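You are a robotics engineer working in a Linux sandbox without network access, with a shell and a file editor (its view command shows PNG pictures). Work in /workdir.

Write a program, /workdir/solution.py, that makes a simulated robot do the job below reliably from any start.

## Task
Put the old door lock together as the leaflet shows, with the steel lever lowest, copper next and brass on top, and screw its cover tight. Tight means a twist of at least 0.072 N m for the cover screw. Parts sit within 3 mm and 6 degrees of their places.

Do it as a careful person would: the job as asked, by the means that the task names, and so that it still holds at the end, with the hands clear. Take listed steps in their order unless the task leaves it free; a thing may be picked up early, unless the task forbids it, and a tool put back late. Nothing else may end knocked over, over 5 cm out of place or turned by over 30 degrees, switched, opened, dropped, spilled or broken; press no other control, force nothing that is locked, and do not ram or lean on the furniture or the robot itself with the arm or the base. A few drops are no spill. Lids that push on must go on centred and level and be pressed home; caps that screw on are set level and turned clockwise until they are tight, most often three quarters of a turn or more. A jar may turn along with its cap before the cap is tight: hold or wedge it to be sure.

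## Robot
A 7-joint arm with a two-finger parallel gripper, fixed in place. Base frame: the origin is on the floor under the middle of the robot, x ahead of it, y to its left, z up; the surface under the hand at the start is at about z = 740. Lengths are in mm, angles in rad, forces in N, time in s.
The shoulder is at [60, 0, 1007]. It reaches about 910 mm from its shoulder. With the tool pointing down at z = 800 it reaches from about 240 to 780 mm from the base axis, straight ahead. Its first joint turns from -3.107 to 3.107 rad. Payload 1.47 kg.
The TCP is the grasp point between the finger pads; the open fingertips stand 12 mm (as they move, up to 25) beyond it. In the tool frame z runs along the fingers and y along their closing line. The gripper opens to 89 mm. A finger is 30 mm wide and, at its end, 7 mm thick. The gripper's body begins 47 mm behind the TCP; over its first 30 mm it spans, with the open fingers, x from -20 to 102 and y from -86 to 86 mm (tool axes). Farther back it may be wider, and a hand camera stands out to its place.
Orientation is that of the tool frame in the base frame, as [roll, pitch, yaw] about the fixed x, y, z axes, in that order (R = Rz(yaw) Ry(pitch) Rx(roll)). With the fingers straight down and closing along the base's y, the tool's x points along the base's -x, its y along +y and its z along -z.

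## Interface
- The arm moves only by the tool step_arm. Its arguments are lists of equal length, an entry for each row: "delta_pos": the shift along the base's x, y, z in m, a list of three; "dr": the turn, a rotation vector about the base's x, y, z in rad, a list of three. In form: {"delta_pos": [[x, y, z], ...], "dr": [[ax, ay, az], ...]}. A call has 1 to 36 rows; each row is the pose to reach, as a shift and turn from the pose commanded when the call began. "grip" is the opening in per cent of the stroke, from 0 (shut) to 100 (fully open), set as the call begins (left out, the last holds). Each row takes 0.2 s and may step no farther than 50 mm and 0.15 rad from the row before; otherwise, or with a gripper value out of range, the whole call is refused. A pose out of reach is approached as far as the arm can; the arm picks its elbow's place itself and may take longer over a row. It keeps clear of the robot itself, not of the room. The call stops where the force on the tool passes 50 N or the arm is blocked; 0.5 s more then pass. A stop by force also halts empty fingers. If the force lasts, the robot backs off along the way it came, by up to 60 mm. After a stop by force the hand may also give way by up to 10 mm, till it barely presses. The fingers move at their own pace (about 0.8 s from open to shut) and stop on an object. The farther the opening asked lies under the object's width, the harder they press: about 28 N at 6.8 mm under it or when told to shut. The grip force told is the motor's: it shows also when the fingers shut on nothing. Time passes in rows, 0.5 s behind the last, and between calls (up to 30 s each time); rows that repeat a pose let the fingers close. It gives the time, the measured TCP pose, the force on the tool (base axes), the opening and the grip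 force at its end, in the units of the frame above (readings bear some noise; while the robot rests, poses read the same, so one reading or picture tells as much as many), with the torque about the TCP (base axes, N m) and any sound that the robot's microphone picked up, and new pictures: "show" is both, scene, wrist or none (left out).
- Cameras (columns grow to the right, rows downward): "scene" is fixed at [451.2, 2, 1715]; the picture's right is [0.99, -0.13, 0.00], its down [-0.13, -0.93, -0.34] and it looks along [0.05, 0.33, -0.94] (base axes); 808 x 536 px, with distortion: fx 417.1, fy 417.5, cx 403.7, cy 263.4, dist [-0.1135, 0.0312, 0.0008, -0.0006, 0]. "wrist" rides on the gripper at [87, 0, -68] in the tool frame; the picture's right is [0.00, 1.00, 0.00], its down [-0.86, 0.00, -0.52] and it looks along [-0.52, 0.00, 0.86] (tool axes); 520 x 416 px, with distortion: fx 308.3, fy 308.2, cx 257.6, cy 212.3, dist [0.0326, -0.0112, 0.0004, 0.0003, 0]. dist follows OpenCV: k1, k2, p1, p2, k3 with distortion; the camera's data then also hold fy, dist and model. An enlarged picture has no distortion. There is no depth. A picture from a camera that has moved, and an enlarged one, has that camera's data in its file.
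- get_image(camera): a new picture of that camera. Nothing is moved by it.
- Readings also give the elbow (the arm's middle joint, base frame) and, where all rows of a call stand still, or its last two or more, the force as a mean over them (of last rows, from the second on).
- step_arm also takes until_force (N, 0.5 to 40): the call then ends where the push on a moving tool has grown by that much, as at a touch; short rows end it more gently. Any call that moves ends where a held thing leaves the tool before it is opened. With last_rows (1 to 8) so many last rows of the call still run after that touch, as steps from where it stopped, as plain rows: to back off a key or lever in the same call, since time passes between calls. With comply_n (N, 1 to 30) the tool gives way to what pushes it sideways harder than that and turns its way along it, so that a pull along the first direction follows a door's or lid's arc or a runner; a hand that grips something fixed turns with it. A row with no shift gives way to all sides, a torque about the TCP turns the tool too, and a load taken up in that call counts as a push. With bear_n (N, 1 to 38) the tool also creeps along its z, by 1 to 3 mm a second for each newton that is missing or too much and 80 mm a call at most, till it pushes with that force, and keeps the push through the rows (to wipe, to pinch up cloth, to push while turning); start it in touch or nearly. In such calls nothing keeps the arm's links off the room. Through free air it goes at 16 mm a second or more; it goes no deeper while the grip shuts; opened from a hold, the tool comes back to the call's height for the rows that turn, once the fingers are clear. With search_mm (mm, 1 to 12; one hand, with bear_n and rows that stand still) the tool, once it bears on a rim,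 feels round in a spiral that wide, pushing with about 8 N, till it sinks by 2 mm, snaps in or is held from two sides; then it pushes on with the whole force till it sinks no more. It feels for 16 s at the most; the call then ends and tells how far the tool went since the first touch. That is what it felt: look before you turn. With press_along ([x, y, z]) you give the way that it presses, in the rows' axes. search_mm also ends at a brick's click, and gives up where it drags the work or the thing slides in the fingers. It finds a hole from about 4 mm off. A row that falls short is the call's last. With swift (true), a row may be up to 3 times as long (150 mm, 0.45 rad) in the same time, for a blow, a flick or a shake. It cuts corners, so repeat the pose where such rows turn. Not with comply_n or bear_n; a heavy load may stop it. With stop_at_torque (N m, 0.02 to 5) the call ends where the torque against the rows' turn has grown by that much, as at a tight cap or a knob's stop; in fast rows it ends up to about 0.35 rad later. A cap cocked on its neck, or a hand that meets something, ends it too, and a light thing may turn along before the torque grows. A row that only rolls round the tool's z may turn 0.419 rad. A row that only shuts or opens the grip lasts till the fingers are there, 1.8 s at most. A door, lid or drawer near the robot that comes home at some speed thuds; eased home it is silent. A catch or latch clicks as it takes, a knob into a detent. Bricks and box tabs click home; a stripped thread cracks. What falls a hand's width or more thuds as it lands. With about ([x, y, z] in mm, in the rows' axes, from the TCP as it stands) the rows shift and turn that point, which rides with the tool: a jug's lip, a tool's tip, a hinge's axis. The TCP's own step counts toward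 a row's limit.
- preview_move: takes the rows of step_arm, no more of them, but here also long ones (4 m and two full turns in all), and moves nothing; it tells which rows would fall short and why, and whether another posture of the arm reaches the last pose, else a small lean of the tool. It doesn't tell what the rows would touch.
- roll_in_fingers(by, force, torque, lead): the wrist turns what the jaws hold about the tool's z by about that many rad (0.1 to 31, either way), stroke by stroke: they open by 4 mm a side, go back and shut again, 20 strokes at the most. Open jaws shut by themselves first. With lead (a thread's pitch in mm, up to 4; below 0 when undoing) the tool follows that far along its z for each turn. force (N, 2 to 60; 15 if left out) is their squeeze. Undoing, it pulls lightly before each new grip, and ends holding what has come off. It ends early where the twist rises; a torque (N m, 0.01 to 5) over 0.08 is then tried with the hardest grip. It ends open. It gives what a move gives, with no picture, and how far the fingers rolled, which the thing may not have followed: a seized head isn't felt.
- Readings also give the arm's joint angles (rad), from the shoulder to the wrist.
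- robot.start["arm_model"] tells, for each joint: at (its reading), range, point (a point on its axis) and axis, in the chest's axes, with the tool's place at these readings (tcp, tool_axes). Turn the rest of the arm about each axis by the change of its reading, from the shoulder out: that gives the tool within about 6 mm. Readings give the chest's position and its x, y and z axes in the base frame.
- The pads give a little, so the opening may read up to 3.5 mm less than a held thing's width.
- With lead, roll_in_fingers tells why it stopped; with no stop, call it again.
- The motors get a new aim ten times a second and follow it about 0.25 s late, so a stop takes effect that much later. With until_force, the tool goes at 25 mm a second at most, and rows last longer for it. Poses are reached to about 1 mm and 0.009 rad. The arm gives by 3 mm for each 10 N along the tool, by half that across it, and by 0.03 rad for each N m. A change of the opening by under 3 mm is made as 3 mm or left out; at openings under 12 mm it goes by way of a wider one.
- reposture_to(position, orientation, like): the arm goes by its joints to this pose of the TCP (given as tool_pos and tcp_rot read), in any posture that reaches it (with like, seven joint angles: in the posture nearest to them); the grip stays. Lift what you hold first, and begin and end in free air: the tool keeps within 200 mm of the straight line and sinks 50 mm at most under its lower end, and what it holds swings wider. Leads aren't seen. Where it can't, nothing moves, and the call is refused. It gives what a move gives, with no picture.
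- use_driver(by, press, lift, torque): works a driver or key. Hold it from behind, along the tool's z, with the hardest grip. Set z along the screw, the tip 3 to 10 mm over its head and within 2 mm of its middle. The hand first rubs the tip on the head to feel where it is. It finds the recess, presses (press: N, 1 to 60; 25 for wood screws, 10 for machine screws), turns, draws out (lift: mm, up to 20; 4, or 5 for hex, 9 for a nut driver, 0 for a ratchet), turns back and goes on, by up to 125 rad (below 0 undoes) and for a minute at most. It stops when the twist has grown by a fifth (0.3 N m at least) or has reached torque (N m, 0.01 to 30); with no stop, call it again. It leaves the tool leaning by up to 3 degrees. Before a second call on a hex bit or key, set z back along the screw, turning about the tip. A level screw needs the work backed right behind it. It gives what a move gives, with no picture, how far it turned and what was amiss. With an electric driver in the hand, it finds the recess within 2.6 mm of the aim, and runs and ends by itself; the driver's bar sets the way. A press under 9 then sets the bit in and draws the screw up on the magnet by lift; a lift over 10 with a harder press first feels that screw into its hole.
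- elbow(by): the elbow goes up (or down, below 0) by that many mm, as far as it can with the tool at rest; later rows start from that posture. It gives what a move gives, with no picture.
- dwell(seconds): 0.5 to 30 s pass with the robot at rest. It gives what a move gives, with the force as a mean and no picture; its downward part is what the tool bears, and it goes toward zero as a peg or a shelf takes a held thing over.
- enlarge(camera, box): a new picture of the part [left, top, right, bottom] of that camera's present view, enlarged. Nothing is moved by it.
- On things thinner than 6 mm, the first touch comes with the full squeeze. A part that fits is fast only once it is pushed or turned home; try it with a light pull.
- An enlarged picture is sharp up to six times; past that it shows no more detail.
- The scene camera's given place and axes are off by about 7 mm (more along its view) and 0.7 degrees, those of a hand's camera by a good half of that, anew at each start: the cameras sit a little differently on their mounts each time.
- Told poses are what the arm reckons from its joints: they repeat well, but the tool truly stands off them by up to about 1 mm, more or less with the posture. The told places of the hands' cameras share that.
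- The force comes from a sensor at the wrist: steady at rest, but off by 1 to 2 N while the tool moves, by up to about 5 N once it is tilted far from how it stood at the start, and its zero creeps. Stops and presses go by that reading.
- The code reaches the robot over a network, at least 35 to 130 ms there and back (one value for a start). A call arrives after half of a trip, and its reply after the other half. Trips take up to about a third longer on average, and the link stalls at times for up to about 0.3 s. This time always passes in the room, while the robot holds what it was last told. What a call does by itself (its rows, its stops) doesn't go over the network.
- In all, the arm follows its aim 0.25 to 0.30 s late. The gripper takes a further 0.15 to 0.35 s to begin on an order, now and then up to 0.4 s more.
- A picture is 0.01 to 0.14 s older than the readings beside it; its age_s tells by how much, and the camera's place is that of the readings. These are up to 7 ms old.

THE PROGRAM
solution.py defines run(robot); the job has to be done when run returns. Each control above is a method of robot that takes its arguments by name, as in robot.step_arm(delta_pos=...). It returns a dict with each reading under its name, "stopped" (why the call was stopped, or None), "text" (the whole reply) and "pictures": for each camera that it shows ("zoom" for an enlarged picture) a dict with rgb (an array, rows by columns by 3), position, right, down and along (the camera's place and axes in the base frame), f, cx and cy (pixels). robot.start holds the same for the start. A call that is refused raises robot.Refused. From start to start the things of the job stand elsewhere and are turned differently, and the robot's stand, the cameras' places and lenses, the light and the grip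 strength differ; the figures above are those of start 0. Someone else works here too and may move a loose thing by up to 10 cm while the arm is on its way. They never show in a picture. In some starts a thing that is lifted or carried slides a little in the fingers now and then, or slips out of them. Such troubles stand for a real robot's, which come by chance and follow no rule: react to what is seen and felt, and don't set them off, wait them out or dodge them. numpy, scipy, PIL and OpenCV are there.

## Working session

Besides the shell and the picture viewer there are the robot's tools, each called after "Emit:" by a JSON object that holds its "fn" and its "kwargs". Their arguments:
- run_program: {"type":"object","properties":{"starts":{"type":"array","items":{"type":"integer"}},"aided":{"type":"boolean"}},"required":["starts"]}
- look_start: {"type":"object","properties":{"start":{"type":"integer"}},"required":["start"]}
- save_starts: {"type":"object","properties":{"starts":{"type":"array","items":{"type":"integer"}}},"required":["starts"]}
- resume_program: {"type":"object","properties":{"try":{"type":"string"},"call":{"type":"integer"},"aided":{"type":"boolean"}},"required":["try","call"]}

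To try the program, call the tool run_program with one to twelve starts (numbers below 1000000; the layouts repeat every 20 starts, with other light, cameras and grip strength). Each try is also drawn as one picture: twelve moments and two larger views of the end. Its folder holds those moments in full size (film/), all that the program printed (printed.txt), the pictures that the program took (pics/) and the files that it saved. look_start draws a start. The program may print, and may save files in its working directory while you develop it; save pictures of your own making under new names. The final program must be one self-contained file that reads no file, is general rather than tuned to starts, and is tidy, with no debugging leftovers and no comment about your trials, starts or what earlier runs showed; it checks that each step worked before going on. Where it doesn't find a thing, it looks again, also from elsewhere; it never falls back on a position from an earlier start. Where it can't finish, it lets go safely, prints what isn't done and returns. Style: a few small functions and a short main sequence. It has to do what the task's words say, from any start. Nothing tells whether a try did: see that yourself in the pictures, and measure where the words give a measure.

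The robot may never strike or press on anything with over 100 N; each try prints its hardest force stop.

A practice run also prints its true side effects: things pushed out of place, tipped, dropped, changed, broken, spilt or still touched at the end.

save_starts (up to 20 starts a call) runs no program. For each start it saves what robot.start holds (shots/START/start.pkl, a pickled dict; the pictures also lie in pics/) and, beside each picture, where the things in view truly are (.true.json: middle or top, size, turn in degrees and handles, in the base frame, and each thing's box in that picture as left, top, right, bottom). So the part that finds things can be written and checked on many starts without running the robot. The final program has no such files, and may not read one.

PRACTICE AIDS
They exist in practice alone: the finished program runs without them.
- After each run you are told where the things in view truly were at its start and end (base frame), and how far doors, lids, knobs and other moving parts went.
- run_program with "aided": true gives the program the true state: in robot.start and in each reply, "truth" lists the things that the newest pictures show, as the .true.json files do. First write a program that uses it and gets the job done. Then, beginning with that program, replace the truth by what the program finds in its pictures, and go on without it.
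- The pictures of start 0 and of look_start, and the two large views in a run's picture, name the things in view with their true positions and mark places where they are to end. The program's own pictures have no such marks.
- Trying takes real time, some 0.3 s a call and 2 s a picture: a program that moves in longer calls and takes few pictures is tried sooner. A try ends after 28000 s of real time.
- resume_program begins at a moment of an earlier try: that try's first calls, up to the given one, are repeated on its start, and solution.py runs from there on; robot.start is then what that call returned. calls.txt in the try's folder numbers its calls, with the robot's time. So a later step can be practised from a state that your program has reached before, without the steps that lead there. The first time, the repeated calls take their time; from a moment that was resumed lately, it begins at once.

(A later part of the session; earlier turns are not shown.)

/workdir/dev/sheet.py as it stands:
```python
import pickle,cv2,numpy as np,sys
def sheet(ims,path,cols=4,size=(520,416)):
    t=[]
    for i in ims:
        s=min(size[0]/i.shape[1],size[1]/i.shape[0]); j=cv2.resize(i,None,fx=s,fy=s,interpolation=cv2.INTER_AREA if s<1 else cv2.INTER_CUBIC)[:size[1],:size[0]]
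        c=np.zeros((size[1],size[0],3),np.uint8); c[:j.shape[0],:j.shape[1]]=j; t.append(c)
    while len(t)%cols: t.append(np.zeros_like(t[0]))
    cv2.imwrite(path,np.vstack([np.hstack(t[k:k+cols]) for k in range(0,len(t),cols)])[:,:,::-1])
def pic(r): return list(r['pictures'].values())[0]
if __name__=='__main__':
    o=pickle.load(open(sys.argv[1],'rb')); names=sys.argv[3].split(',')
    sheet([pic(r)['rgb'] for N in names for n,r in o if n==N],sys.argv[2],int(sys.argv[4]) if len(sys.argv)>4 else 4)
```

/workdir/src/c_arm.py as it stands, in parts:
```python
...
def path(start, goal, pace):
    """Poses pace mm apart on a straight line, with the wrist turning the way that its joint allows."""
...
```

```bash
cd /workdir; f() { grep -v guess runs/015_start$1/printed.txt | sed -n "/$2/,/$3/p" | cut -c1-200 | head -$4; }; f 13 '== pick screwdriver' '== pick rose' 75; echo ------; f 12 '== pick rose' '== pick knob' 50
```

```text
== pick screwdriver 785.9
   plan (148, 0, -13) lean [ 5.37 55.13 -0.  ] roll 101 clash [0, 11]
      [169] DRIVER fit 0.74 at [ -38. -124.   -8.] moved [ 0.82 -0.79 -0.44] [-0.    0.06  0.29] 0.8s
      [170] DRIVER fit 0.76 at [ -38. -124.   -8.] moved [ 0.19 -0.01 -0.3 ] [-0.    0.05  0.  ] 0.4s
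   lowered 0.19 [0.56 0.27] t 803.1 F [1.5, -1.1, 1.0] M [0.01, 0.08, 0.08] w 41.9
      [171] DRIVER fit 0.76 at [ -39. -124.   30.] moved [-0.33 -0.04 -1.32] [-0.24  0.17 -0.18] 1.6s
      [172] DRIVER fit 0.76 at [ -39. -124.   30.] moved [-0.01 -0.01 -0.03] [-0.03  0.03 -0.03] 0.5s
      [173] DRIVER fit 0.76 at [ -38. -125.   31.] moved [ 0.12 -0.15 -0.42] [-0.18 -0.16 -0.23] 0.5s
   held [-0.39 -0.21  0.15] [-0.06 -0.19  0.26] t 807.2 F [1.7, -1.3, -0.4] M [0.06, 0.11, 0.08] w 32.3
== sweep 807.2
   STOP stopped in row 5: the held thing left the tool; the commanded pose is now the measured one t 811.5 F [1.2, -1.2, 0.9] M [0.04, 0.06, 0.05] w 0.0
Mishap with the screwdriver: stopped in row 5: the held thing left the tool; the commanded pose is now the measured one
== pick screwdriver 815.4
   plan (148, 0, -13) lean [ 0. 60. -0.] roll 100 clash [0, 0]
      [174] DRIVER fit 0.13 at [ -41. -119.   65.] moved [-0.69 -1.37 -0.16] [-0.   -0.    5.47] 0.6s
  over [ -40. -117.] 300
      [175] DRIVER fit 0.57 at [ -39. -141.   -8.] moved [ 0.9  -3.29  0.71] [ 0.02 -0.1  -1.19] 0.5s
      [176] DRIVER fit 0.11 at [ -41. -139.   -9.] moved [-1.49 -1.34 -0.01] [-0.    0.03  7.8 ] 0.6s
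      [177] DRIVER fit 0.35 at [ -52. -139.   -9.] moved [4.18 2.99 0.13] [ 0.   -0.09 -4.66] 0.8s
      [178] DRIVER fit 0.14 at [ -56. -136.   -9.] moved [-0.24  5.82 -0.1 ] [-0.    0.01  5.56] 0.8s
      [179] DRIVER fit 0.54 at [ -39. -141.   -8.] moved [ 0.95 -3.3   0.63] [ 0.02 -0.11  7.58] 0.5s
      [180] DRIVER fit 0.13 at [ -40. -131.   -9.] moved [-0.27  6.6   0.06] [-0.01 -0.    3.34] 0.6s
  over [-210  130] 300
  over [-210  -70] 300
      [181] DRIVER fit 0.28 at [-246.  -99.   -9.] moved [ 0.8  -0.39  0.08] [0.   0.   2.44] 0.9s
      [182] DRIVER fit 0.25 at [-253.  -99.   -8.] moved [-5.52 -0.25  0.28] [-0.   -0.05  2.41] 0.9s
      [183] DRIVER fit 0.17 at [-263.  -56.   -9.] moved [-3.78  1.22 -0.01] [-0.    0.02  2.32] 0.9s
      [184] DRIVER fit 0.26 at [-254.  -57.   -9.] moved [ 5.51  1.13 -0.12] [-0.    0.02 -5.76] 0.8s
      [185] DRIVER fit 0.20 at [-257. -100.   -9.] moved [ 2.11 -1.3  -0.03] [-0.    0.01 -0.77] 0.7s
      [186] DRIVER fit 0.23 at [-254.  -98.   -9.] moved [ 5.21  0.71 -0.19] [ 0.    0.04 -6.96] 0.7s
      [187] DRIVER fit 0.22 at [-248.  -97.   -9.] moved [-0.68 -2.13 -0.18] [-0.    0.06 -4.27] 0.7s
      [188] DRIVER fit 0.26 at [-246.  -96.   -9.] moved [ 0.9  -1.91  0.05] [-0.01 -0.06 -6.16] 0.8s
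  over [   0 -140] 300
      [189] DRIVER fit 0.58 at [ -39. -140.   -8.] moved [ 2.13 -0.31  0.39] [ 0.01 -0.13 -0.16] 0.8s
      [190] DRIVER fit 0.12 at [ -37. -138.   -9.] moved [ 4.33  1.87 -0.17] [-0.    0.08  7.45] 0.9s
      [191] DRIVER fit 0.43 at [ -39. -139.   -8.] moved [2.3  0.73 0.74] [ 0.   -0.06  7.59] 0.6s
      [192] DRIVER fit 0.09 at [ -39. -138.   -9.] moved [ 1.82  2.01 -0.14] [-0.    0.02 -6.24] 0.6s
  over [240 -90] 300
      [193] DRIVER fit 0.29 at [236.  13.  -8.] moved [0.17 4.55 0.35] [-0.   -0.06 -3.32] 0.6s
      [194] DRIVER fit 0.28 at [235.  13.  -9.] moved [-0.6   4.7   0.18] [ 0.    0.07 -5.29] 0.6s
  over [240 130] 300
      [195] DRIVER fit 0.37 at [340.  63.  -9.] moved [ 1.13 -1.52 -0.08] [ 0.01  0.07 -0.59] 0.8s
      [196] DRIVER fit 0.20 at [337.  63.  -9.] moved [-2.15 -0.71  0.01] [ 0.    0.02 -0.84] 0.9s
  over [ 20 150] 300
      [197] DRIVER fit 0.31 at [117.  73.  -9.] moved [-2.18  1.22 -0.07] [0.   0.03 1.06] 0.8s
      [198] DRIVER fit 0.20 at [118.  66.  -9.] moved [-0.42 -5.5   0.18] [ 0.   -0.04 -3.02] 0.7s
  found screwdriver (array([300., 306., 753.]), -49)
Mishap with the screwdriver: it was no longer where it had been seen
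== pick screwdriver 888.3
   plan (148, 0, -13) lean [ 0. 55. -0.] roll 94 clash [0, 0]
      [199] DRIVER fit 0.59 at [ -40. -140.   -8.] moved [-0.4   0.25 -0.07] [0.   0.   0.02] 0.8s
      [200] DRIVER fit 0.59 at [ -40. -140.   -9.] moved [-0.1   0.33 -0.15] [-0.   -0.02 -0.01] 0.3s
   lowered 0.04 [0.18 0.16] t 908.4 F [1.9, -1.1, 0.6] M [0.06, 0.14, 0.1] w 41.6
Mishap with the screwdriver: the fingers did not shut on it
== pick screwdriver 913.9
   plan (148, 0, -13) lean [ 0. 55. -0.] roll 94 clash [0, 0]
      [201] DRIVER fit 0.60 at [ -40. -140.   -9.] moved [ 0.01 -0.19 -0.02] [0.   0.   0.25] 0.5s
      [202] DRIVER fit 0.60 at [ -40. -140.   -9.] moved [-0.27 -0.06 -0.13] [-0.   -0.01 -0.03] 0.5s
   lowered -0.92 [-0.72  0.18] t 929.2 F [2.0, -1.2, 0.9] M [0.03, 0.12, 0.12] w 41.9
      [203] DRIVER fit 0.76 at [ -43. -141.   26.] moved [-2.79 -0.33 -4.32] [-0.32  1.7  -0.44] 1.4s
      [204] DRIVER fit 0.77 at [ -43. -141.   26.] moved [-0.04 -0.03 -0.08] [-0.02  0.04 -0.05] 0.3s
      [205] DRIVER fit 0.62 at [ -41. -141.   31.] moved [-0.41 -0.36  0.12] [-0.18  0.01 -0.31] 0.3s
   held [-1.75 -0.56  4.91] [-0.2   1.74  0.56] t 933.3 F [1.7, -1.1, -0.3] M [0.01, 0.09, 0.07] w 30.0
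== sweep 933.3
      [206] DRIVER fit 0.64 at [-35.  12. 143.] moved [0.83 3.05 0.8 ] [ 0.13 -4.12 -0.04] 1.7s
      [207] DRIVER fit 0.65 at [-36.  11. 142.] moved [-0.76 -1.36 -0.15] [-0.02  1.75 -0.01] 0.4s
      [208] DRIVER fit 0.72 at [-37.  10. 142.] moved [-0.5   0.64  0.33] [-0.07  0.03 -0.24] 0.3s
   held [-0.46  0.74 -0.07] [-0.15  0.03  0.2 ] t 941.7 F [1.4, 0.2, -0.9] M [-0.02, 0.18, 0.02] w 30.0
      [209] SCREW fit 0.74 at [-36.   9.  14.] moved [ 0.13 -0.28 -0.03] [0. 0. 0.] 0.1s
      [210] DRIVER fit 0.73 at [-36.   9. 134.] moved [-0.11  0.16  0.51] [ 0.08 -0.03  0.08] 1.2s
      [211] DRIVER fit 0.74 at [-36.   9. 134.] moved [-0.04 -0.08 -0.  ] [-0.02  0.11  0.  ] 0.4s
      [212] DRIVER fit 0.74 at [-36.   9. 134.] moved [-0.04  0.27  0.36] [0.06 0.14 0.08] 0.3s
   held [-0.4   0.16 -0.16] [ 0.02  0.14 -0.09] t 947.1 F [1.4, 0.6, -1.3] M [-0.06, 0.16, -0.01] w 30.0
      [213] SCREW fit 0.68 at [-36.   9.  14.] moved [ 0.12 -0.22 -0.01] [0. 0. 0.] 0.1s
   lowered -4.33 [2.54 0.36] t 958.7 F [1.9, -0.1, 0.7] M [0.0, 0.18, 0.06] w 29.7
------
== pick rose 1105.0
   plan (0, 6, -1) lean [15. -0.  0.] roll 0 clash [0, 0]
      [200] ROSE fit 0.86 at [282. 178. -15.] moved [ 0.04  0.5  -0.05] [ 0.    0.01 -0.19] 0.4s
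      [201] ROSE fit 0.85 at [282. 178. -14.] moved [-0.01 -0.28  0.23] [0.   0.   0.03] 0.2s
   lowered -0.42 [ 0.03 -0.34] t 1124.3 F [-0.7, 0.5, 0.3] M [-0.09, -0.07, -0.03] w 54.7
      [202] ROSE fit 0.90 at [283. 177.  24.] moved [ 1.12 -0.24 -0.2 ] [ 0.01 -0.03  0.33] 0.4s
      [203] ROSE fit 0.90 at [283. 177.  24.] moved [ 0.01 -0.02 -0.02] [-0.02 -0.01 -0.  ] 0.2s
      [204] ROSE fit 0.89 at [283. 177.  24.] moved [ 1.14 -0.21 -0.14] [ 0.08 -0.05  0.23] 0.2s
   held [0.2  1.13 0.21] [ 0.01  0.08 -0.23] t 1128.3 F [-0.8, 0.4, -0.8] M [-0.07, -0.11, -0.04] w 44.4
== put rose 1128.3
   STOP stopped in row 12: the held thing left the tool; the commanded pose is now the measured one t 1132.7 F [-0.8, 0.1, -0.1] M [-0.05, -0.1, -0.02] w 20.0
Mishap with the rose: stopped in row 12: the held thing left the tool; the commanded pose is now the measured one
== put rose 1132.7
      [205] ROSE fit 0.02 at [281. 176.   6.] moved [-0.82 -1.82  1.04] [-0.1   0.   -0.01] 0.5s
      [206] ROSE fit 0.06 at [281. 175.   6.] moved [-0.25 -0.67 -0.07] [ 0.21 -0.   -0.  ] 0.3s
      [207] ROSE fit 0.02 at [282. 178.   5.] moved [-0.02  0.04  0.  ] [-0.01  0.01 -0.01] 0.3s
   lowered 7.18 [1.73 0.42] t 1142.3 F [-1.2, 0.4, 0.8] M [-0.12, -0.08, -0.04] w 0.0
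== pick rose 1145.7
   plan (0, 6, -1) lean [15. -0.  0.] roll 0 clash [0, 0]
      [208] ROSE fit 0.03 at [283. 178. -14.] moved [ 0.99  0.44 -0.01] [0.   0.   0.01] 0.2s
  over [282. 178.] 300
  over [-210  130] 300
  over [-210  -70] 300
  over [   0 -140] 300
  over [240 -90] 300
  over [240 130] 300
      [209] ROSE fit 0.81 at [118.  85. -15.] moved [ 0.57 -0.51  0.6 ] [ 0.03  0.02 -0.05] 0.4s
      [210] ROSE fit 0.82 at [118.  85. -15.] moved [ 0.57 -0.51  0.6 ] [-0.02 -0.02  0.08] 0.4s
  found rose (array([572., 354., 747.]), 180)
Mishap with the rose: it was no longer where it had been seen
== pick rose 1192.5
   plan (0, 6, -1) lean [ 5. -0.  0.] roll -91 clash [0, 12]
      [211] ROSE fit 0.84 at [118.  85. -15.] moved [-0.35  0.14 -0.  ] [ 0.   -0.   -0.09] 0.4s
      [212] ROSE fit 0.82 at [118.  85. -15.] moved [-0.06 -0.   -0.21] [ 0.   -0.    0.01] 0.3s
   lowered -0.06 [-0.47 -0.67] t 1207.8 F [-0.7, 0.4, 0.1] M [-0.08, -0.08, 0.0] w 54.7
      [213] ROSE fit 0.86 at [118.  85.  24.] moved [ 0.28 -0.56  0.25] [ 0.44 -0.03  0.19] 0.6s
      [214] ROSE fit 0.87 at [118.  85.  24.] moved [ 0.   -0.01  0.01] [ 0.02 -0.03  0.02] 0.3s
      [215] ROSE fit 0.87 at [118.  85.  24.] moved [ 0.14 -0.52  0.09] [ 0.28 -0.03  0.12] 0.3s
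   held [ 0.27  0.46 -0.06] [-0.02  0.28 -0.12] t 1211.6 F [-0.8, 0.7, -0.3] M [-0.12, -0.11, 0.0] w 46.1
== put rose 1211.6
      [216] ROSE fit 0.80 at [33. 29. 45.] moved [-0.13 -1.16  0.27] [ 0.21  0.16 -0.06] 0.6s
      [217] ROSE fit 0.80 at [33. 29. 45.] moved [-0.01  0.01  0.01] [ 0.02  0.04 -0.01] 0.2s
      [218] ROSE fit 0.80 at [33. 29. 45.] moved [-0.13 -1.21  0.21] [ 0.15  0.13 -0.06] 0.2s
   held [-1.18 -0.13 -0.32] [0.13 0.15 0.07] t 1218.4 F [-0.7, 0.6, -0.4] M [-0.1, -0.1, -0.01] w 46.1
      [219] COVER fit 0.61 at [ 0.  0. 24.] moved [-0.04  0.06  0.04] [-0.03 -0.02 -0.08] 0.3s
   lowered 0.41 [0.66 0.58] t 1230.2 F [-1.1, 0.8, 0.4] M [-0.12, -0.1, -0.02] w 46.1
   check
      [220] ROSE fit 0.92 at [33. 30. 26.] moved [ 0.8  -0.44  0.52] [ 0.07 -0.07  0.  ] 0.4s
== pick knob 1233.9
```

```bash
cd /workdir; for s in 1 2 3 5 6 7 8 9 10 11 12 13; do echo "=== $s"; awk '/== run down/{c++} c==1' runs/015_start$s/printed.txt | grep -v guess | head -7 | cut -c1-150 | sed 's/; the commanded pose is now the measured one//'; done; sed -n '/ 879.2 s/,/ 900.5 s/p' runs/015_start10/calls.txt
```

```text
=== 1
== run down 485.2
      [180] SCREW fit 0.74 at [-36.   9.  19.] moved [-0.   -0.02  0.6 ] [ 0. -0. -0.] 0.1s
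   lowered -0.23 [-0.26  0.23] t 498.6 F [0.4, -0.5, 0.7] M [0.0, 0.08, 0.01] w 17.6
   STOP stopped in row 3: the held thing left the tool t 762.9 F [0.6, -0.3, 0.7] M [0.0, 0.09, 0.0] w 0.0
Mishap with the screw: stopped in row 3: the held thing left the tool
=== 2
== run down 530.3
      [178] SCREW fit 0.75 at [-36.   9.  19.] moved [-0.07 -0.07 -0.07] [ 0. -0. -0.] 0.1s
   lowered -0.26 [0.39 0.55] t 544.6 F [-0.1, -0.1, 1.0] M [-0.02, 0.0, -0.01] w 17.7
   STOP stopped in row 3: the held thing left the tool t 815.2 F [0.5, 0.3, 2.0] M [-0.05, 0.04, -0.01] w 
Mishap with the screw: stopped in row 3: the held thing left the tool
=== 3
== run down 706.0
      [192] SCREW fit 0.64 at [-36.   9.  19.] moved [-0.03 -0.15  0.01] [-0. -0. -0.] 0.1s
   lowered -0.28 [0.27 0.78] t 720.2 F [-0.5, -0.1, 1.2] M [-0.03, -0.07, 0.01] w 17.6
   STOP stopped in row 6: the held thing left the tool t 997.1 F [0.1, -0.1, 1.4] M [0.06, -0.01, 0.01] w 
Mishap with the screw: stopped in row 6: the held thing left the tool
=== 5
== run down 454.7
      [157] SCREW fit 0.68 at [-36.   9.  18.] moved [-0.1   0.05 -0.51] [-0. -0. -0.] 0.1s
   lowered -0.56 [0.43 0.29] t 468.5 F [0.8, 0.1, 1.1] M [-0.05, 0.11, 0.01] w 17.5
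   check
      [158] SCREW fit 0.72 at [-36.   9.  14.] moved [-0.3  -0.41 -0.17] [ 0.04 -0.06  0.  ] 0.2s
== pick screwdriver 727.2
   plan (148, 0, -13) lean [ 0. 60. -0.] roll 94 clash [0, 0]
=== 6
== run down 458.5
      [153] SCREW fit 0.71 at [-36.   9.  19.] moved [-0.07  0.18 -0.15] [-0. -0.  0.] 0.1s
   lowered 0.04 [0.17 0.02] t 472.3 F [-0.8, -0.9, 0.6] M [0.08, -0.1, -0.02] w 17.6
   STOP stopped in row 5: the held thing left the tool t 750.2 F [-0.6, -1.0, 1.2] M [0.13, -0.09, -0.03] 
Mishap with the screw: stopped in row 5: the held thing left the tool
   STOP stopped in row 3: the held thing left the tool t 752.3 F [-0.8, -0.9, 0.3] M [0.13, -0.12, -0.03] 
=== 7
== run down 488.4
      [169] SCREW fit 0.69 at [-36.   9.  19.] moved [-0.06  0.06  0.11] [-0. -0. -0.] 0.1s
   lowered -0.39 [-0.06  1.11] t 502.4 F [-1.0, -0.5, 3.4] M [-0.08, -0.04, -0.03] w 17.6
   check
      [170] SCREW fit 0.74 at [-36.   9.  14.] moved [0.03 0.17 0.11] [-0.06 -0.06  0.  ] 0.2s
== pick screwdriver 817.2
   plan (148, 0, -13) lean [ 0. 60. -0.] roll 109 clash [0, 0]
=== 8
== run down 511.4
      [170] SCREW fit 0.69 at [-36.   9.  18.] moved [-0.05 -0.13 -0.67] [ 0. -0. -0.] 0.1s
   lowered -0.36 [ 0.07 -0.22] t 526.2 F [-0.5, 0.0, 0.9] M [-0.06, -0.01, -0.02] w 17.7
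   check
      [171] SCREW fit 0.72 at [-36.   9.  14.] moved [-0.33 -0.25 -0.19] [ 0.01 -0.07 -0.  ] 0.2s
== pick screwdriver 782.3
   plan (148, 0, -13) lean [ 0. 60. -0.] roll 79 clash [0, 0]
=== 9
== run down 571.1
      [202] SCREW fit 0.75 at [-36.   9.  19.] moved [-0.03 -0.02  0.05] [ 0. -0. -0.] 0.1s
   lowered -0.37 [-0.48  0.43] t 585.5 F [-0.3, -0.2, 0.0] M [0.0, 0.01, 0.01] w 17.7
   STOP stopped in row 3: the held thing left the tool t 874.4 F [-0.3, -0.3, 0.2] M [-0.01, 0.03, 0.01] w
Mishap with the screw: stopped in row 3: the held thing left the tool
=== 10
== run down 528.2
      [196] SCREW fit 0.72 at [-36.   9.  19.] moved [-0.04 -0.04  0.14] [-0. -0.  0.] 0.1s
   lowered -0.24 [0.22 0.76] t 541.9 F [-0.3, -0.1, 0.4] M [0.0, -0.01, 0.0] w 17.6
   STOP stopped in row 4: the held thing left the tool t 823.6 F [-0.4, 0.5, 0.9] M [-0.08, -0.08, 0.01] w
Mishap with the screw: stopped in row 4: the held thing left the tool
   STOP stopped in row 3: the held thing left the tool t 824.5 F [-0.1, 0.4, 1.0] M [-0.04, -0.09, 0.01] w
=== 11
== run down 485.7
      [178] SCREW fit 0.69 at [-35.  10.  18.] moved [-0.06  0.05 -0.67] [-0. -0.  0.] 0.1s
   lowered 0.01 [ 0.1  -0.78] t 500.1 F [-0.2, -0.6, 1.6] M [0.0, -0.01, 0.01] w 17.6
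   check
      [179] SCREW fit 0.75 at [-36.  10.  14.] moved [-0.23  0.82  0.1 ] [-0.14 -0.07  0.  ] 0.2s
== pick screwdriver 757.8
   plan (148, 0, -13) lean [ 0. 60. -0.] roll 97 clash [0, 0]
=== 12
== run down 467.3
      [175] SCREW fit 0.69 at [-36.   9.  19.] moved [-0.05  0.23  0.3 ] [-0. -0. -0.] 0.1s
   lowered -0.55 [ 0.53 -0.58] t 481.0 F [0.0, 0.1, 0.0] M [-0.06, 0.0, -0.01] w 17.6
   STOP stopped in row 3: the held thing left the tool t 782.3 F [-0.6, 1.2, 0.3] M [-0.05, -0.09, -0.02] 
Mishap with the screw: stopped in row 3: the held thing left the tool
   STOP stopped in row 3: the held thing left the tool t 784.4 F [-0.6, 0.5, -0.5] M [-0.08, -0.07, -0.01]
=== 13
== run down 493.0
      [167] SCREW fit 0.68 at [-35.   9.  18.] moved [-0.05  0.07 -0.21] [-0. -0.  0.] 0.1s
   lowered -0.29 [0.45 0.29] t 507.2 F [0.9, -1.3, 0.2] M [0.15, 0.18, 0.01] w 17.5
   check
      [168] SCREW fit 0.75 at [-36.  10.  14.] moved [-0.44  0.39 -0.24] [-0.09 -0.13 -0.  ] 0.2s
== pick screwdriver 785.9
   plan (148, 0, -13) lean [ 5.37 55.13 -0.  ] roll 101 clash [0, 11]
493 879.2 s step_arm
494 880.8 s step_arm
495 883.3 s step_arm
496 883.3 s enlarge
497 884.8 s step_arm
498 886.2 s step_arm
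499 887.8 s step_arm
500 889.0 s step_arm
501 890.2 s step_arm
502 891.4 s step_arm
503 892.6 s step_arm
504 893.8 s step_arm
505 895.5 s step_arm
506 896.7 s step_arm
507 898.5 s step_arm
508 900.5 s step_arm
```

```bash
cd /workdir; for s in 1 8 9 10 12 13; do echo "=== $s"; grep -v '^      \[' runs/015_start$s/printed.txt | grep -v guess | sed -n '/== pick rose/,/== put rose/p' | cut -c1-150 | head -4; done; sed -n '1,/== pick hub/p' runs/015_start3/printed.txt | grep -E 'over|DEAD|found|calib' | cut -c1-170 | head -60
```

```text
=== 1
== pick rose 983.0
   plan (0, 6, -1) lean [10. -0.  0.] roll 0 clash [0, 0]
   lowered -0.12 [0.19 0.69] t 1002.0 F [0.4, -0.3, -0.2] M [0.01, 0.03, -0.01] w 54.8
   held [0.18 0.73 0.11] [ 0.12  0.19 -0.08] t 1005.9 F [0.5, -0.4, -0.5] M [0.03, 0.05, 0.0] w 46.0
=== 8
== pick rose 988.2
   plan (0, 6, -1) lean [-0. -0.  0.] roll 68 clash [0, 0]
   lowered 0.66 [-0.5   0.11] t 1004.7 F [-0.1, 0.3, 1.0] M [-0.06, -0.03, -0.02] w 55.3
   held [0.18 0.68 0.33] [-0.13  0.54 -0.13] t 1009.4 F [0.0, 0.6, 0.1] M [-0.09, -0.02, -0.02] w 46.1
=== 9
== pick rose 1133.9
   plan (0, 6, -1) lean [20. -0.  0.] roll 30 clash [0, 0]
   lowered -0.18 [-0.17  0.93] t 1150.5 F [0.5, -0.3, -1.2] M [0.07, 0.05, 0.01] w 54.7
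   held [ 0.35 -0.01  0.16] [-0.1   0.03 -0.08] t 1155.2 F [0.1, 0.0, -1.3] M [0.02, 0.01, -0.01] w 45.9
=== 10
== pick rose 1387.0
   plan (0, 6, -1) lean [-0. -0.  0.] roll 21 clash [0, 0]
   lowered 0.26 [0.78 0.03] t 1404.9 F [-0.3, 0.6, -0.4] M [-0.07, -0.04, 0.02] w 54.2
   held [ 0.15 -0.3   0.19] [0.03 0.62 0.08] t 1409.3 F [-0.5, 0.7, -1.0] M [-0.09, -0.07, 0.02] w 45.6
=== 12
== pick rose 1105.0
   plan (0, 6, -1) lean [15. -0.  0.] roll 0 clash [0, 0]
   lowered -0.42 [ 0.03 -0.34] t 1124.3 F [-0.7, 0.5, 0.3] M [-0.09, -0.07, -0.03] w 54.7
   held [0.2  1.13 0.21] [ 0.01  0.08 -0.23] t 1128.3 F [-0.8, 0.4, -0.8] M [-0.07, -0.11, -0.04] w 44.4
=== 13
== pick rose 1045.3
   plan (0, 6, -1) lean [10. -0.  0.] roll 9 clash [0, 0]
   lowered 0.03 [0.51 0.  ] t 1062.3 F [0.6, -0.9, -0.2] M [0.14, 0.1, 0.04] w 54.8
   held [-0.31 -0.1  -0.26] [-0.07  0.02 -0.01] t 1066.6 F [0.9, -0.7, -1.0] M [0.11, 0.14, 0.04] w 44.6
calibrated [428.69 378.62 761.43] -44.94 [ 3.34 -1.79  1.9 ] [-0.06 -0.23 -0.19]
  over [  0 170] 420
  over [-210  130] 300
    guess DEAD_BOLT [(0.32, 125, -119), (0.31, 125, -135), (0.3, 132, -142), (0.29, 132, -129)]
  over [-210  -70] 300
    guess DEAD_BOLT [(0.29, -46, 16), (0.29, 125, 66), (0.28, 132, 59), (0.28, 132, 86)]
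      [47] DEAD_BOLT fit 0.28 at [-261.  -58.  -14.] moved [-4.56 -4.24 -0.69] [-0.06  0.17 -7.8 ] 0.4s
      [48] DEAD_BOLT fit 0.31 at [-261.  -55.  -14.] moved [-4.74 -1.71 -0.73] [ 0.11 -0.01 -8.07] 0.4s
  over [   0 -140] 300
    guess DEAD_BOLT [(0.36, 0, 76), (0.36, 33, 76), (0.35, 29, 76), (0.35, -29, 76)]
  over [240 -90] 300
    guess DEAD_BOLT [(0.25, -162, 102), (0.25, 13, 122), (0.24, -165, 95), (0.24, -43, 122)]
  over [240 130] 300
    guess DEAD_BOLT [(0.35, 23, 52), (0.33, 6, 52), (0.33, 62, 52), (0.29, -43, -79)]
  over [ 20 150] 300
    guess DEAD_BOLT [(0.38, 9, -76), (0.38, -19, -76), (0.36, -49, -89), (0.36, -23, -76)]
  found screwdriver (array([337., 298., 753.]), -53)
  found hub (array([579., 402., 750.]), 118)
  found dead bolt None
  found latch bolt (array([445., 658., 748.]), -38)
  found steel lever (array([220., 481., 757.]), -45)
  found copper lever (array([264., 509., 757.]), -50)
  found brass lever (array([180., 440., 756.]), -45)
  found cover (array([548., 130., 749.]), -42)
  found screw (array([569., 295., 767.]), -45)
  found rose (array([707., 269., 747.]), 128)
  found knob (array([671., 193., 782.]), -45)
  found key (array([615., 249., 778.]), -45)
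```

```bash
cd /workdir; cat dev/raw.py; ls runs/015_start3/pics | head -30; grep -n 'DEAD\|over \[' runs/015_start3/printed.txt | sed -n '14,200p' | cut -c1-150 | tail -32; python3 -c "
import cv2,numpy as np,glob
f=sorted(glob.glob('runs/015_start3/pics/*zoom.png'))
print(len(f), f[:12])
"
```

```text
"""raw.py RUN k,k,k cols : the k-th pictures that the program took"""
import sys,glob,cv2,numpy as np
sys.path.insert(0,'/workdir/dev')
from sheet import sheet
F=sorted(glob.glob(glob.glob(f'/workdir/runs/{sys.argv[1]}*')[0]+'/pics/*.png'),key=lambda f:int(f.split('/')[-1].split('_')[0]))
ims=[]
for k in eval('['+sys.argv[2]+']'):
    im=cv2.imread(F[k])[:,:,::-1]; im=np.ascontiguousarray(np.clip(im*min(3,240/np.percentile(im,99)),0,255).astype(np.uint8)); cv2.putText(im,str(k),(5,20),0,.6,(255,255,0),1); ims.append(im)
cols=int(sys.argv[3]); w=min(1040,2000//cols)
sheet(ims,'/workdir/pics/a.png',cols,(w,w*4//5))
print(len(F))
000_scene.json
000_scene.png
000_wrist.json
000_wrist.png
003_zoom.json
003_zoom.png
004_zoom.json
004_zoom.png
008_zoom.json
008_zoom.png
011_zoom.json
011_zoom.png
014_zoom.json
014_zoom.png
018_zoom.json
018_zoom.png
033_zoom.json
033_zoom.png
036_zoom.json
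036_zoom.png
037_zoom.json
037_zoom.png
039_zoom.json
039_zoom.png
040_zoom.json
040_zoom.png
041_zoom.json
041_zoom.png
042_zoom.json
042_zoom.png
253:    guess DEAD_BOLT [(0.37, 0, 76), (0.37, -29, 76), (0.37, 29, 76), (0.36, 33, 76)]
254:  over [240 -90] 300
255:    guess DEAD_BOLT [(0.25, 13, 122), (0.25, -162, 102), (0.24, -43, 122), (0.24, -46, 122)]
256:  over [240 130] 300
257:    guess DEAD_BOLT [(0.35, 23, 52), (0.33, 3, 52), (0.32, 62, 52), (0.29, 29, 52)]
258:  over [ 20 150] 300
259:    guess DEAD_BOLT [(0.39, 9, -76), (0.39, -16, -76), (0.37, -49, -89), (0.37, -23, -92)]
263:  over [-210  130] 300
264:    guess DEAD_BOLT [(0.33, 125, -135), (0.32, 125, -119), (0.3, 129, -145), (0.29, -66, -56)]
265:      [109] DEAD_BOLT fit 0.60 at [-277.   71.  -13.] moved [-0.88 -2.74  0.33] [-0.2   0.22 -1.96] 0.5s
266:      [110] DEAD_BOLT fit 0.31 at [-277.   71.  -13.] moved [-0.76 -2.85  0.01] [ 0.06 -0.1  -2.94] 0.5s
267:  over [-210  -70] 300
268:    guess DEAD_BOLT [(0.3, 125, 59), (0.29, 125, 66), (0.28, -46, 16), (0.27, 132, 86)]
269:      [111] DEAD_BOLT fit 0.31 at [-261.  -55.  -14.] moved [-4.3  -1.33 -0.49] [-0.06  0.14 -7.81] 0.4s
270:      [112] DEAD_BOLT fit 0.32 at [-261.  -53.  -14.] moved [-4.49  0.1  -0.74] [ 0.1   0.02 -8.21] 0.4s
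271:  over [   0 -140] 300
272:    guess DEAD_BOLT [(0.37, 29, 76), (0.36, 33, 72), (0.36, -29, 76), (0.36, 0, 76)]
273:  over [240 -90] 300
274:    guess DEAD_BOLT [(0.26, -162, 102), (0.25, -165, 95), (0.25, 13, 122), (0.25, -43, 122)]
275:  over [240 130] 300
276:    guess DEAD_BOLT [(0.36, 23, 52), (0.34, 6, 52), (0.33, 62, 52), (0.29, 29, 52)]
277:  over [ 20 150] 300
278:    guess DEAD_BOLT [(0.39, 9, -76), (0.39, -49, -92), (0.39, -13, -76), (0.36, -39, -92)]
281:      [113] DEAD_BOLT fit 0.82 at [-277.   71.  -13.] moved [-0.39  0.34  0.15] [-0.   -0.08  0.03] 0.3s
282:      [114] DEAD_BOLT fit 0.75 at [-278.   71.  -13.] moved [-0.1  -0.14 -0.02] [ 0.   -0.03 -0.01] 0.2s
284:      [115] DEAD_BOLT fit 0.73 at [-278.   72.   26.] moved [-0.18  0.9   0.26] [0.09 0.01 0.  ] 0.5s
285:      [116] DEAD_BOLT fit 0.73 at [-278.   72.   26.] moved [ 0.06  0.05 -0.12] [ 0.1  -0.09 -0.07] 0.1s
286:      [117] DEAD_BOLT fit 0.73 at [-278.   72.   26.] moved [-0.12  0.9   0.15] [ 0.02 -0.05 -0.02] 0.1s
289:      [118] DEAD_BOLT fit 0.68 at [-20. -16.  31.] moved [ 0.51  0.28 -0.49] [ 0.18 -0.07 -0.16] 0.6s
290:      [119] DEAD_BOLT fit 0.69 at [-21. -16.  32.] moved [-0.75  0.03  0.49] [ 0.14 -0.   -0.01] 0.2s
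291:      [120] DEAD_BOLT fit 0.69 at [-21. -16.  32.] moved [-0.32  0.32  0.13] [ 0.2   0.   -0.16] 0.2s
296:      [122] DEAD_BOLT fit 0.81 at [-20. -16.   8.] moved [ 0.29  0.24 -0.  ] [-0.04 -0.24  0.25] 0.4s
144 ['runs/015_start3/pics/003_zoom.png', 'runs/015_start3/pics/004_zoom.png', 'runs/015_start3/pics/008_zoom.png', 'runs/015_start3/pics/011_zoom.png', 'runs/015_start3/pics/014_zoom.png', 'runs/015_start3/pics/018_zoom.png', 'runs/015_start3/pics/033_zoom.png', 'runs/015_start3/pics/036_zoom.png', 'runs/015_start3/pics/037_zoom.png', 'runs/015_start3/pics/039_zoom.png', 'runs/015_start3/pics/040_zoom.png', 'runs/015_start3/pics/041_zoom.png']
```

```bash
cd /workdir; python3 - <<'E'
import cv2,numpy as np,glob,sys
sys.path.insert(0,'dev')
from sheet import sheet
ims=[cv2.imread('runs/015_start3/pics/036_zoom.png')[:,:,::-1]]
print(ims[0].shape, ims[0].mean(), np.percentile(ims[0],99))
cv2.imwrite('pics/a.png',cv2.resize(ims[0][:,:,::-1],None,fx=1,fy=1))
E
cat runs/015_start3/pics/036_zoom.json; cat dev/show.py
```

```text
(417, 520, 3) 49.28202822357498 104.0
{"position": [372.8, 619.0, 1041.2], "right": [0.8557, -0.5176, 0.001], "down": [-0.5142, -0.8498, 0.1165], "along": [-0.0595, -0.1001, -0.9932], "f": 313.0, "cx": 257.7, "cy": 212.9, "age_s": 0.049}"""show.py RUN n,n,n [cols] : overlays of logged fits"""
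import sys,pickle,glob
sys.path.insert(0,'/workdir/dev')
exec(''.join(open(f'/workdir/src/{f}.py').read() for f in ('a_shapes','b_vision')))
from sheet import sheet
np.set_printoptions(precision=2,suppress=True,linewidth=200)
LEVER14,LEVER15,LEVER16=lever_shape(13.6,6.9),lever_shape(14.7,7.7),lever_shape(16,8.4)
def log(run): return pickle.load(open(sorted(glob.glob(f"/workdir/runs/{run}/log.pkl") or glob.glob(f"/workdir/runs/{run}*/log.pkl"))[0],"rb"))
def pics(e): return [Picture(dict(d,rgb=cv2.imdecode(d['rgb'],1)),m) for d,m in e['pictures']]
def others(e): return [(globals()[n],P) for n,P in e['others'] if n in globals()]
def draw(pic,shape,T,oth=(),label=''):
    gain=min(3,230/np.percentile(pic.rgb,99))
    im=cv2.resize(np.clip(pic.rgb*gain,0,255).astype(np.uint8),None,fx=2,fy=2,interpolation=cv2.INTER_CUBIC)
    i=pic.outline(shape,T,oth); C=inv(pic.camera)@T
    if len(i):
        w=nearest_edges(pic,shape,i,C,.25)[2]
        for u,k in zip(pic.project(apply(C,shape.points[i])),w): cv2.circle(im,(int(round((u[0]*2+.5)*4)),int(round((u[1]*2+.5)*4))),7,(0,255,0) if k>.3 else (255,0,255),-1,cv2.LINE_AA,2)
    cv2.putText(im,label,(8,34),0,1.1,(255,255,0),2)
    return im
if __name__=='__main__':
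    L=log(sys.argv[1]); ims=[]
    for n in eval('['+sys.argv[2]+']'):
        e=L[n]
        for p in pics(e): ims.append(draw(p,globals()[e['shape']],e['R'],others(e),f"{n} {e['shape']} {e['fit']:.2f}"))
    cols=int(sys.argv[3]) if len(sys.argv)>3 else 3; w=min(1040,2000//cols)
    sheet(ims,'/workdir/pics/a.png',cols,(w,w*4//5))
```

View /workdir/pics/a.png

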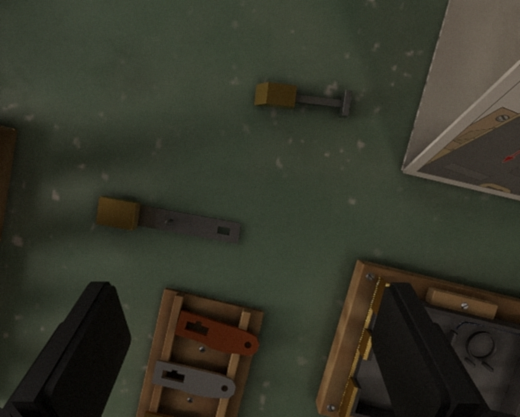

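```bash
cd /workdir; python3 dev/show.py 015_start13 "170,173,200,202,204,212" 4
```

```text
(no output)
```

View /workdir/pics/a.png

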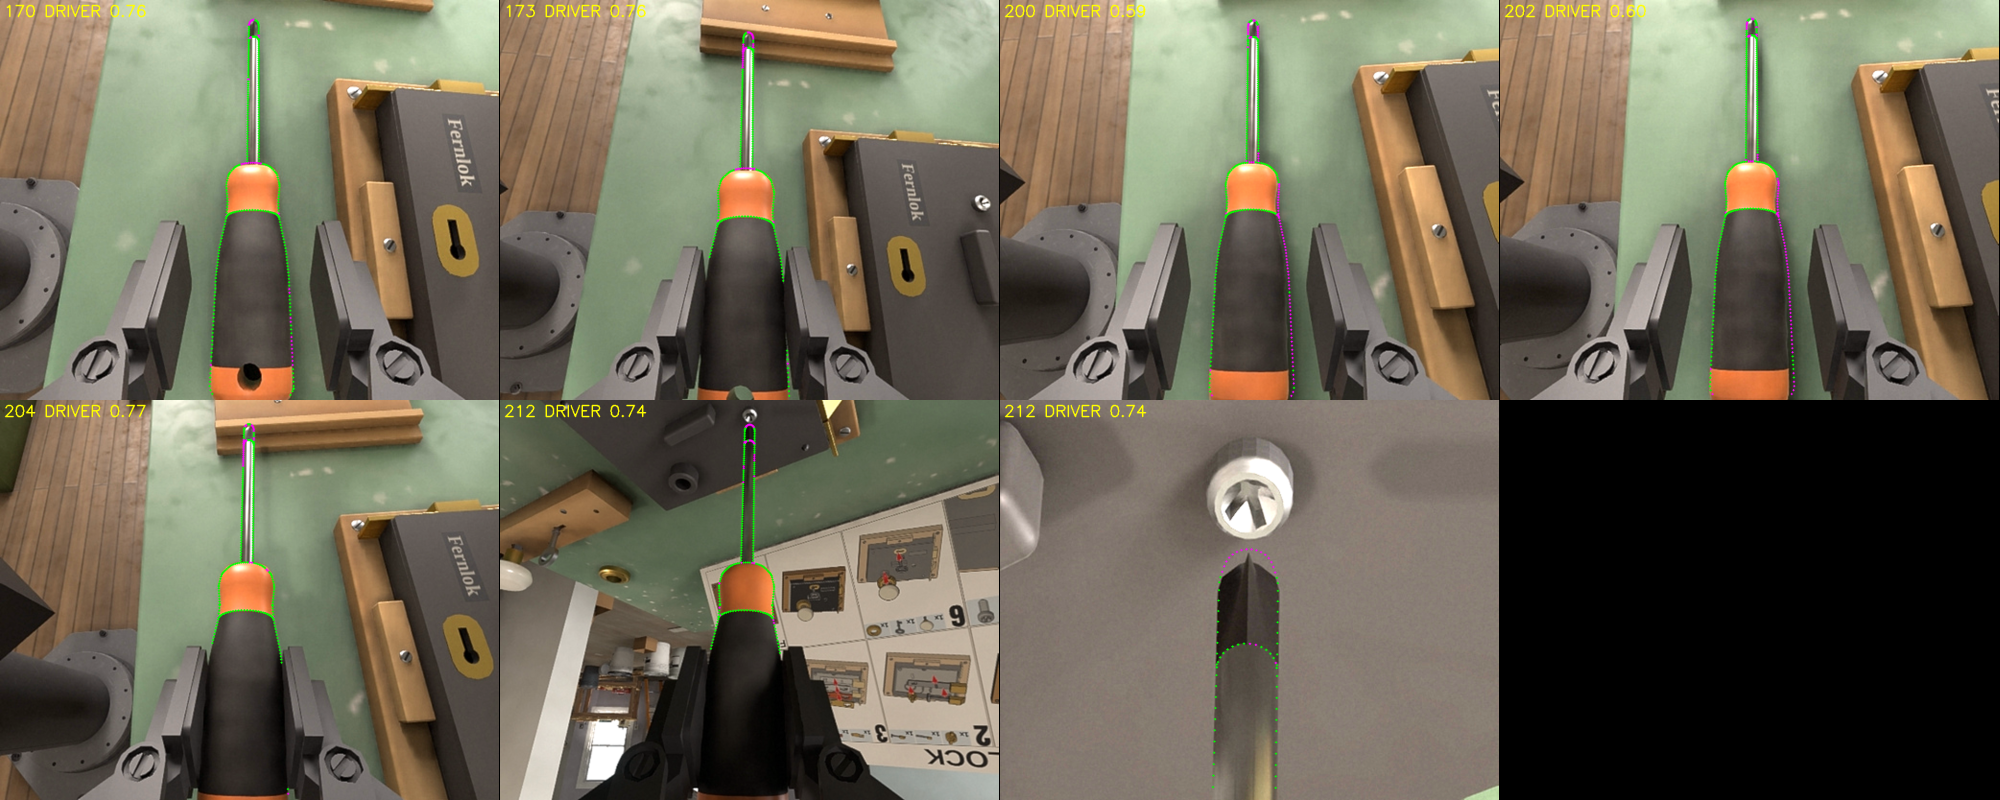

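```bash
cd /workdir; grep -n 'KEY\|KNOB' runs/015_start13/printed.txt | head -30 | cut -c1-90; python3 dev/show.py 015_start13 "249,252,240,247" 3; cp pics/a.png pics/b.png; ls runs/015_start13/film; grep -i -A12 'key\|rack' shots/0/pics/000_scene.true.json | head -60
```

```text
453:      [237] KNOB fit 0.60 at [300.  39.  20.] moved [-2.55 -0.65  0.38] [-0.   -0.    
454:      [238] KNOB fit 0.56 at [300.  39.  21.] moved [-0.    0.21  0.16] [ 0.   -0.    
456:      [239] KNOB fit 0.54 at [300.  39.  60.] moved [ 0.07 -0.12 -0.84] [0.13 0.16 0.1
457:      [240] KNOB fit 0.53 at [300.  39.  60.] moved [0.02 0.01 0.01] [-0.    0.04  0.0
458:      [241] KNOB fit 0.51 at [300.  40.  60.] moved [ 0.07  0.19 -0.53] [0.25 0.13 0.0
461:      [242] KNOB fit 0.49 at [33. 30. 75.] moved [0.26 0.02 0.12] [ 0.21 -0.    0.31] 
462:      [243] KNOB fit 0.50 at [33. 30. 75.] moved [ 0.   -0.    0.01] [-0.05  0.    0. 
463:      [244] KNOB fit 0.49 at [33. 30. 75.] moved [ 0.25 -0.04  0.07] [0.16 0.01 0.1 ] 
468:      [246] KNOB fit 0.60 at [32. 30. 41.] moved [-0.49  0.19  0.53] [ 0.28 -0.15 -0.0
471:      [247] KEY fit 0.77 at [221.  40.  16.] moved [-1.75  0.45  0.05] [-0.    0.02  0
472:      [248] KEY fit 0.80 at [221.  40.  16.] moved [-0.05 -0.23  0.09] [ 0.    0.01 -0
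474:      [249] KEY fit 0.66 at [221.  39.  57.] moved [-0.13 -0.26  0.31] [ 0.31 -0.32  0
475:      [250] KEY fit 0.69 at [221.  39.  57.] moved [ 0.02 -0.05  0.01] [ 0.15 -0.05  0
476:      [251] KEY fit 0.66 at [221.  39.  56.] moved [ 0.1  -0.23  0.03] [ 0.2  -0.07  0
479:      [252] KEY fit 0.55 at [  3. -42.  60.] moved [-1.13 -0.26  0.97] [ 0.11  4.2  -0
480:      [253] KEY fit 0.57 at [  3. -42.  60.] moved [ 0.03 -0.22 -0.01] [0.63 0.03 0.45
481:      [254] KEY fit 0.56 at [  3. -42.  59.] moved [-0.68 -0.49 -0.1 ] [0.72 0.23 0.4 
486:      [256] KEY fit 0.79 at [  4. -42.  34.] moved [ 0.2  -0.04  0.33] [-0.15  0.17 -0
00_0s.png
01_67s.png
02_94s.png
03_152s.png
04_214s.png
05_301s.png
06_377s.png
07_518s.png
08_712s.png
09_929s.png
10_1032s.png
11_1179s.png
{"time_s": 0.0, "things": [{"name": "latch bolt", "centre": [450.0, 659.0, 747.0], "size": [84.0, 22.0, 14.0], "yaw": -43.0, "tilt": 0, "foot_top_z": [740.0, 755.0], "box": [355, 149, 385, 169]}, {"name": "dead bolt", "centre": [300.0, 596.0, 748.0], "size": [131.0, 26.0, 15.0], "yaw": -42.0, "tilt": 0, "foot_top_z": [740.0, 755.0], "box": [294, 168, 338, 202]}, {"name": "spindle hub", "centre": [585.0, 406.0, 750.0], "size": [22.0, 39.0, 19.0], "yaw": -23.0, "tilt": 0, "foot_top_z": [740.0, 759.0], "box": [431, 227, 440, 243]}, {"name": "steel lever", "centre": [219.0, 481.0, 755.0], "size": [79.0, 26.0, 3.0], "yaw": -45.0, "tilt": 0, "foot_top_z": [754.0, 757.0], "box": [273, 215, 301, 238]}, {"name": "copper lever", "centre": [258.0, 520.0, 755.0], "size": [79.0, 27.0, 3.0], "yaw": -45.0, "tilt": 0, "foot_top_z": [754.0, 757.0], "box": [287, 200, 315, 221]}, {"name": "brass lever", "centre": [179.0, 441.0, 755.0], "size": [79.0, 28.0, 3.0], "yaw": -45.0, "tilt": 0, "foot_top_z": [754.0, 757.0], "box": [257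, 232, 285, 255]}, {"name": "lock cover", "centre": [526.0, 131.0, 748.0], "size": [150.0, 116.0, 16.0], "yaw": -48.0, "tilt": 0, "foot_top_z": [740.0, 756.0], "box": [389, 309, 471, 390]}, {"name": "knob rose", "centre": [656.0, 323.0, 744.0], "size": [46.0, 46.0, 9.0], "yaw": -17.0, "tilt": 0, "foot_top_z": [740.0, 749.0], "box": [460, 253, 478, 272]}, {"name": "door knob", "centre": [668.0, 194.0, 781.0], "size": [50.0, 50.0, 74.0], "yaw": -45.0, "tilt": 0, "foot_top_z": [744.0, 818.0], "box": [479, 295, 502, 317]}, {"name": "door key", "centre": [612.0, 251.0, 777.0], "size": [28.0, 6.0, 67.0], "yaw": -45.0, "tilt": 0, "foot_top_z": [744.0, 811.0], "box": [454, 282, 466, 292]}, {"name": "cover screw", "centre": [566.0, 297.0, 766.0], "size": [9.0, 9.0, 20.0], "yaw": -45.0, "tilt": 0, "foot_top_z": [756.0, 776.0]}, {"name": "cross screwdriver", "centre": [319.0, 300.0, 755.0], "size": [204.0, 34.0, 31.0], "yaw": 136.0, "tilt": 0, "foot_top_z": [740.0, 771.0], "handles": [[360.0, 261.0, 755.0]], "box": [301, 268, 369, 319]}]}
```

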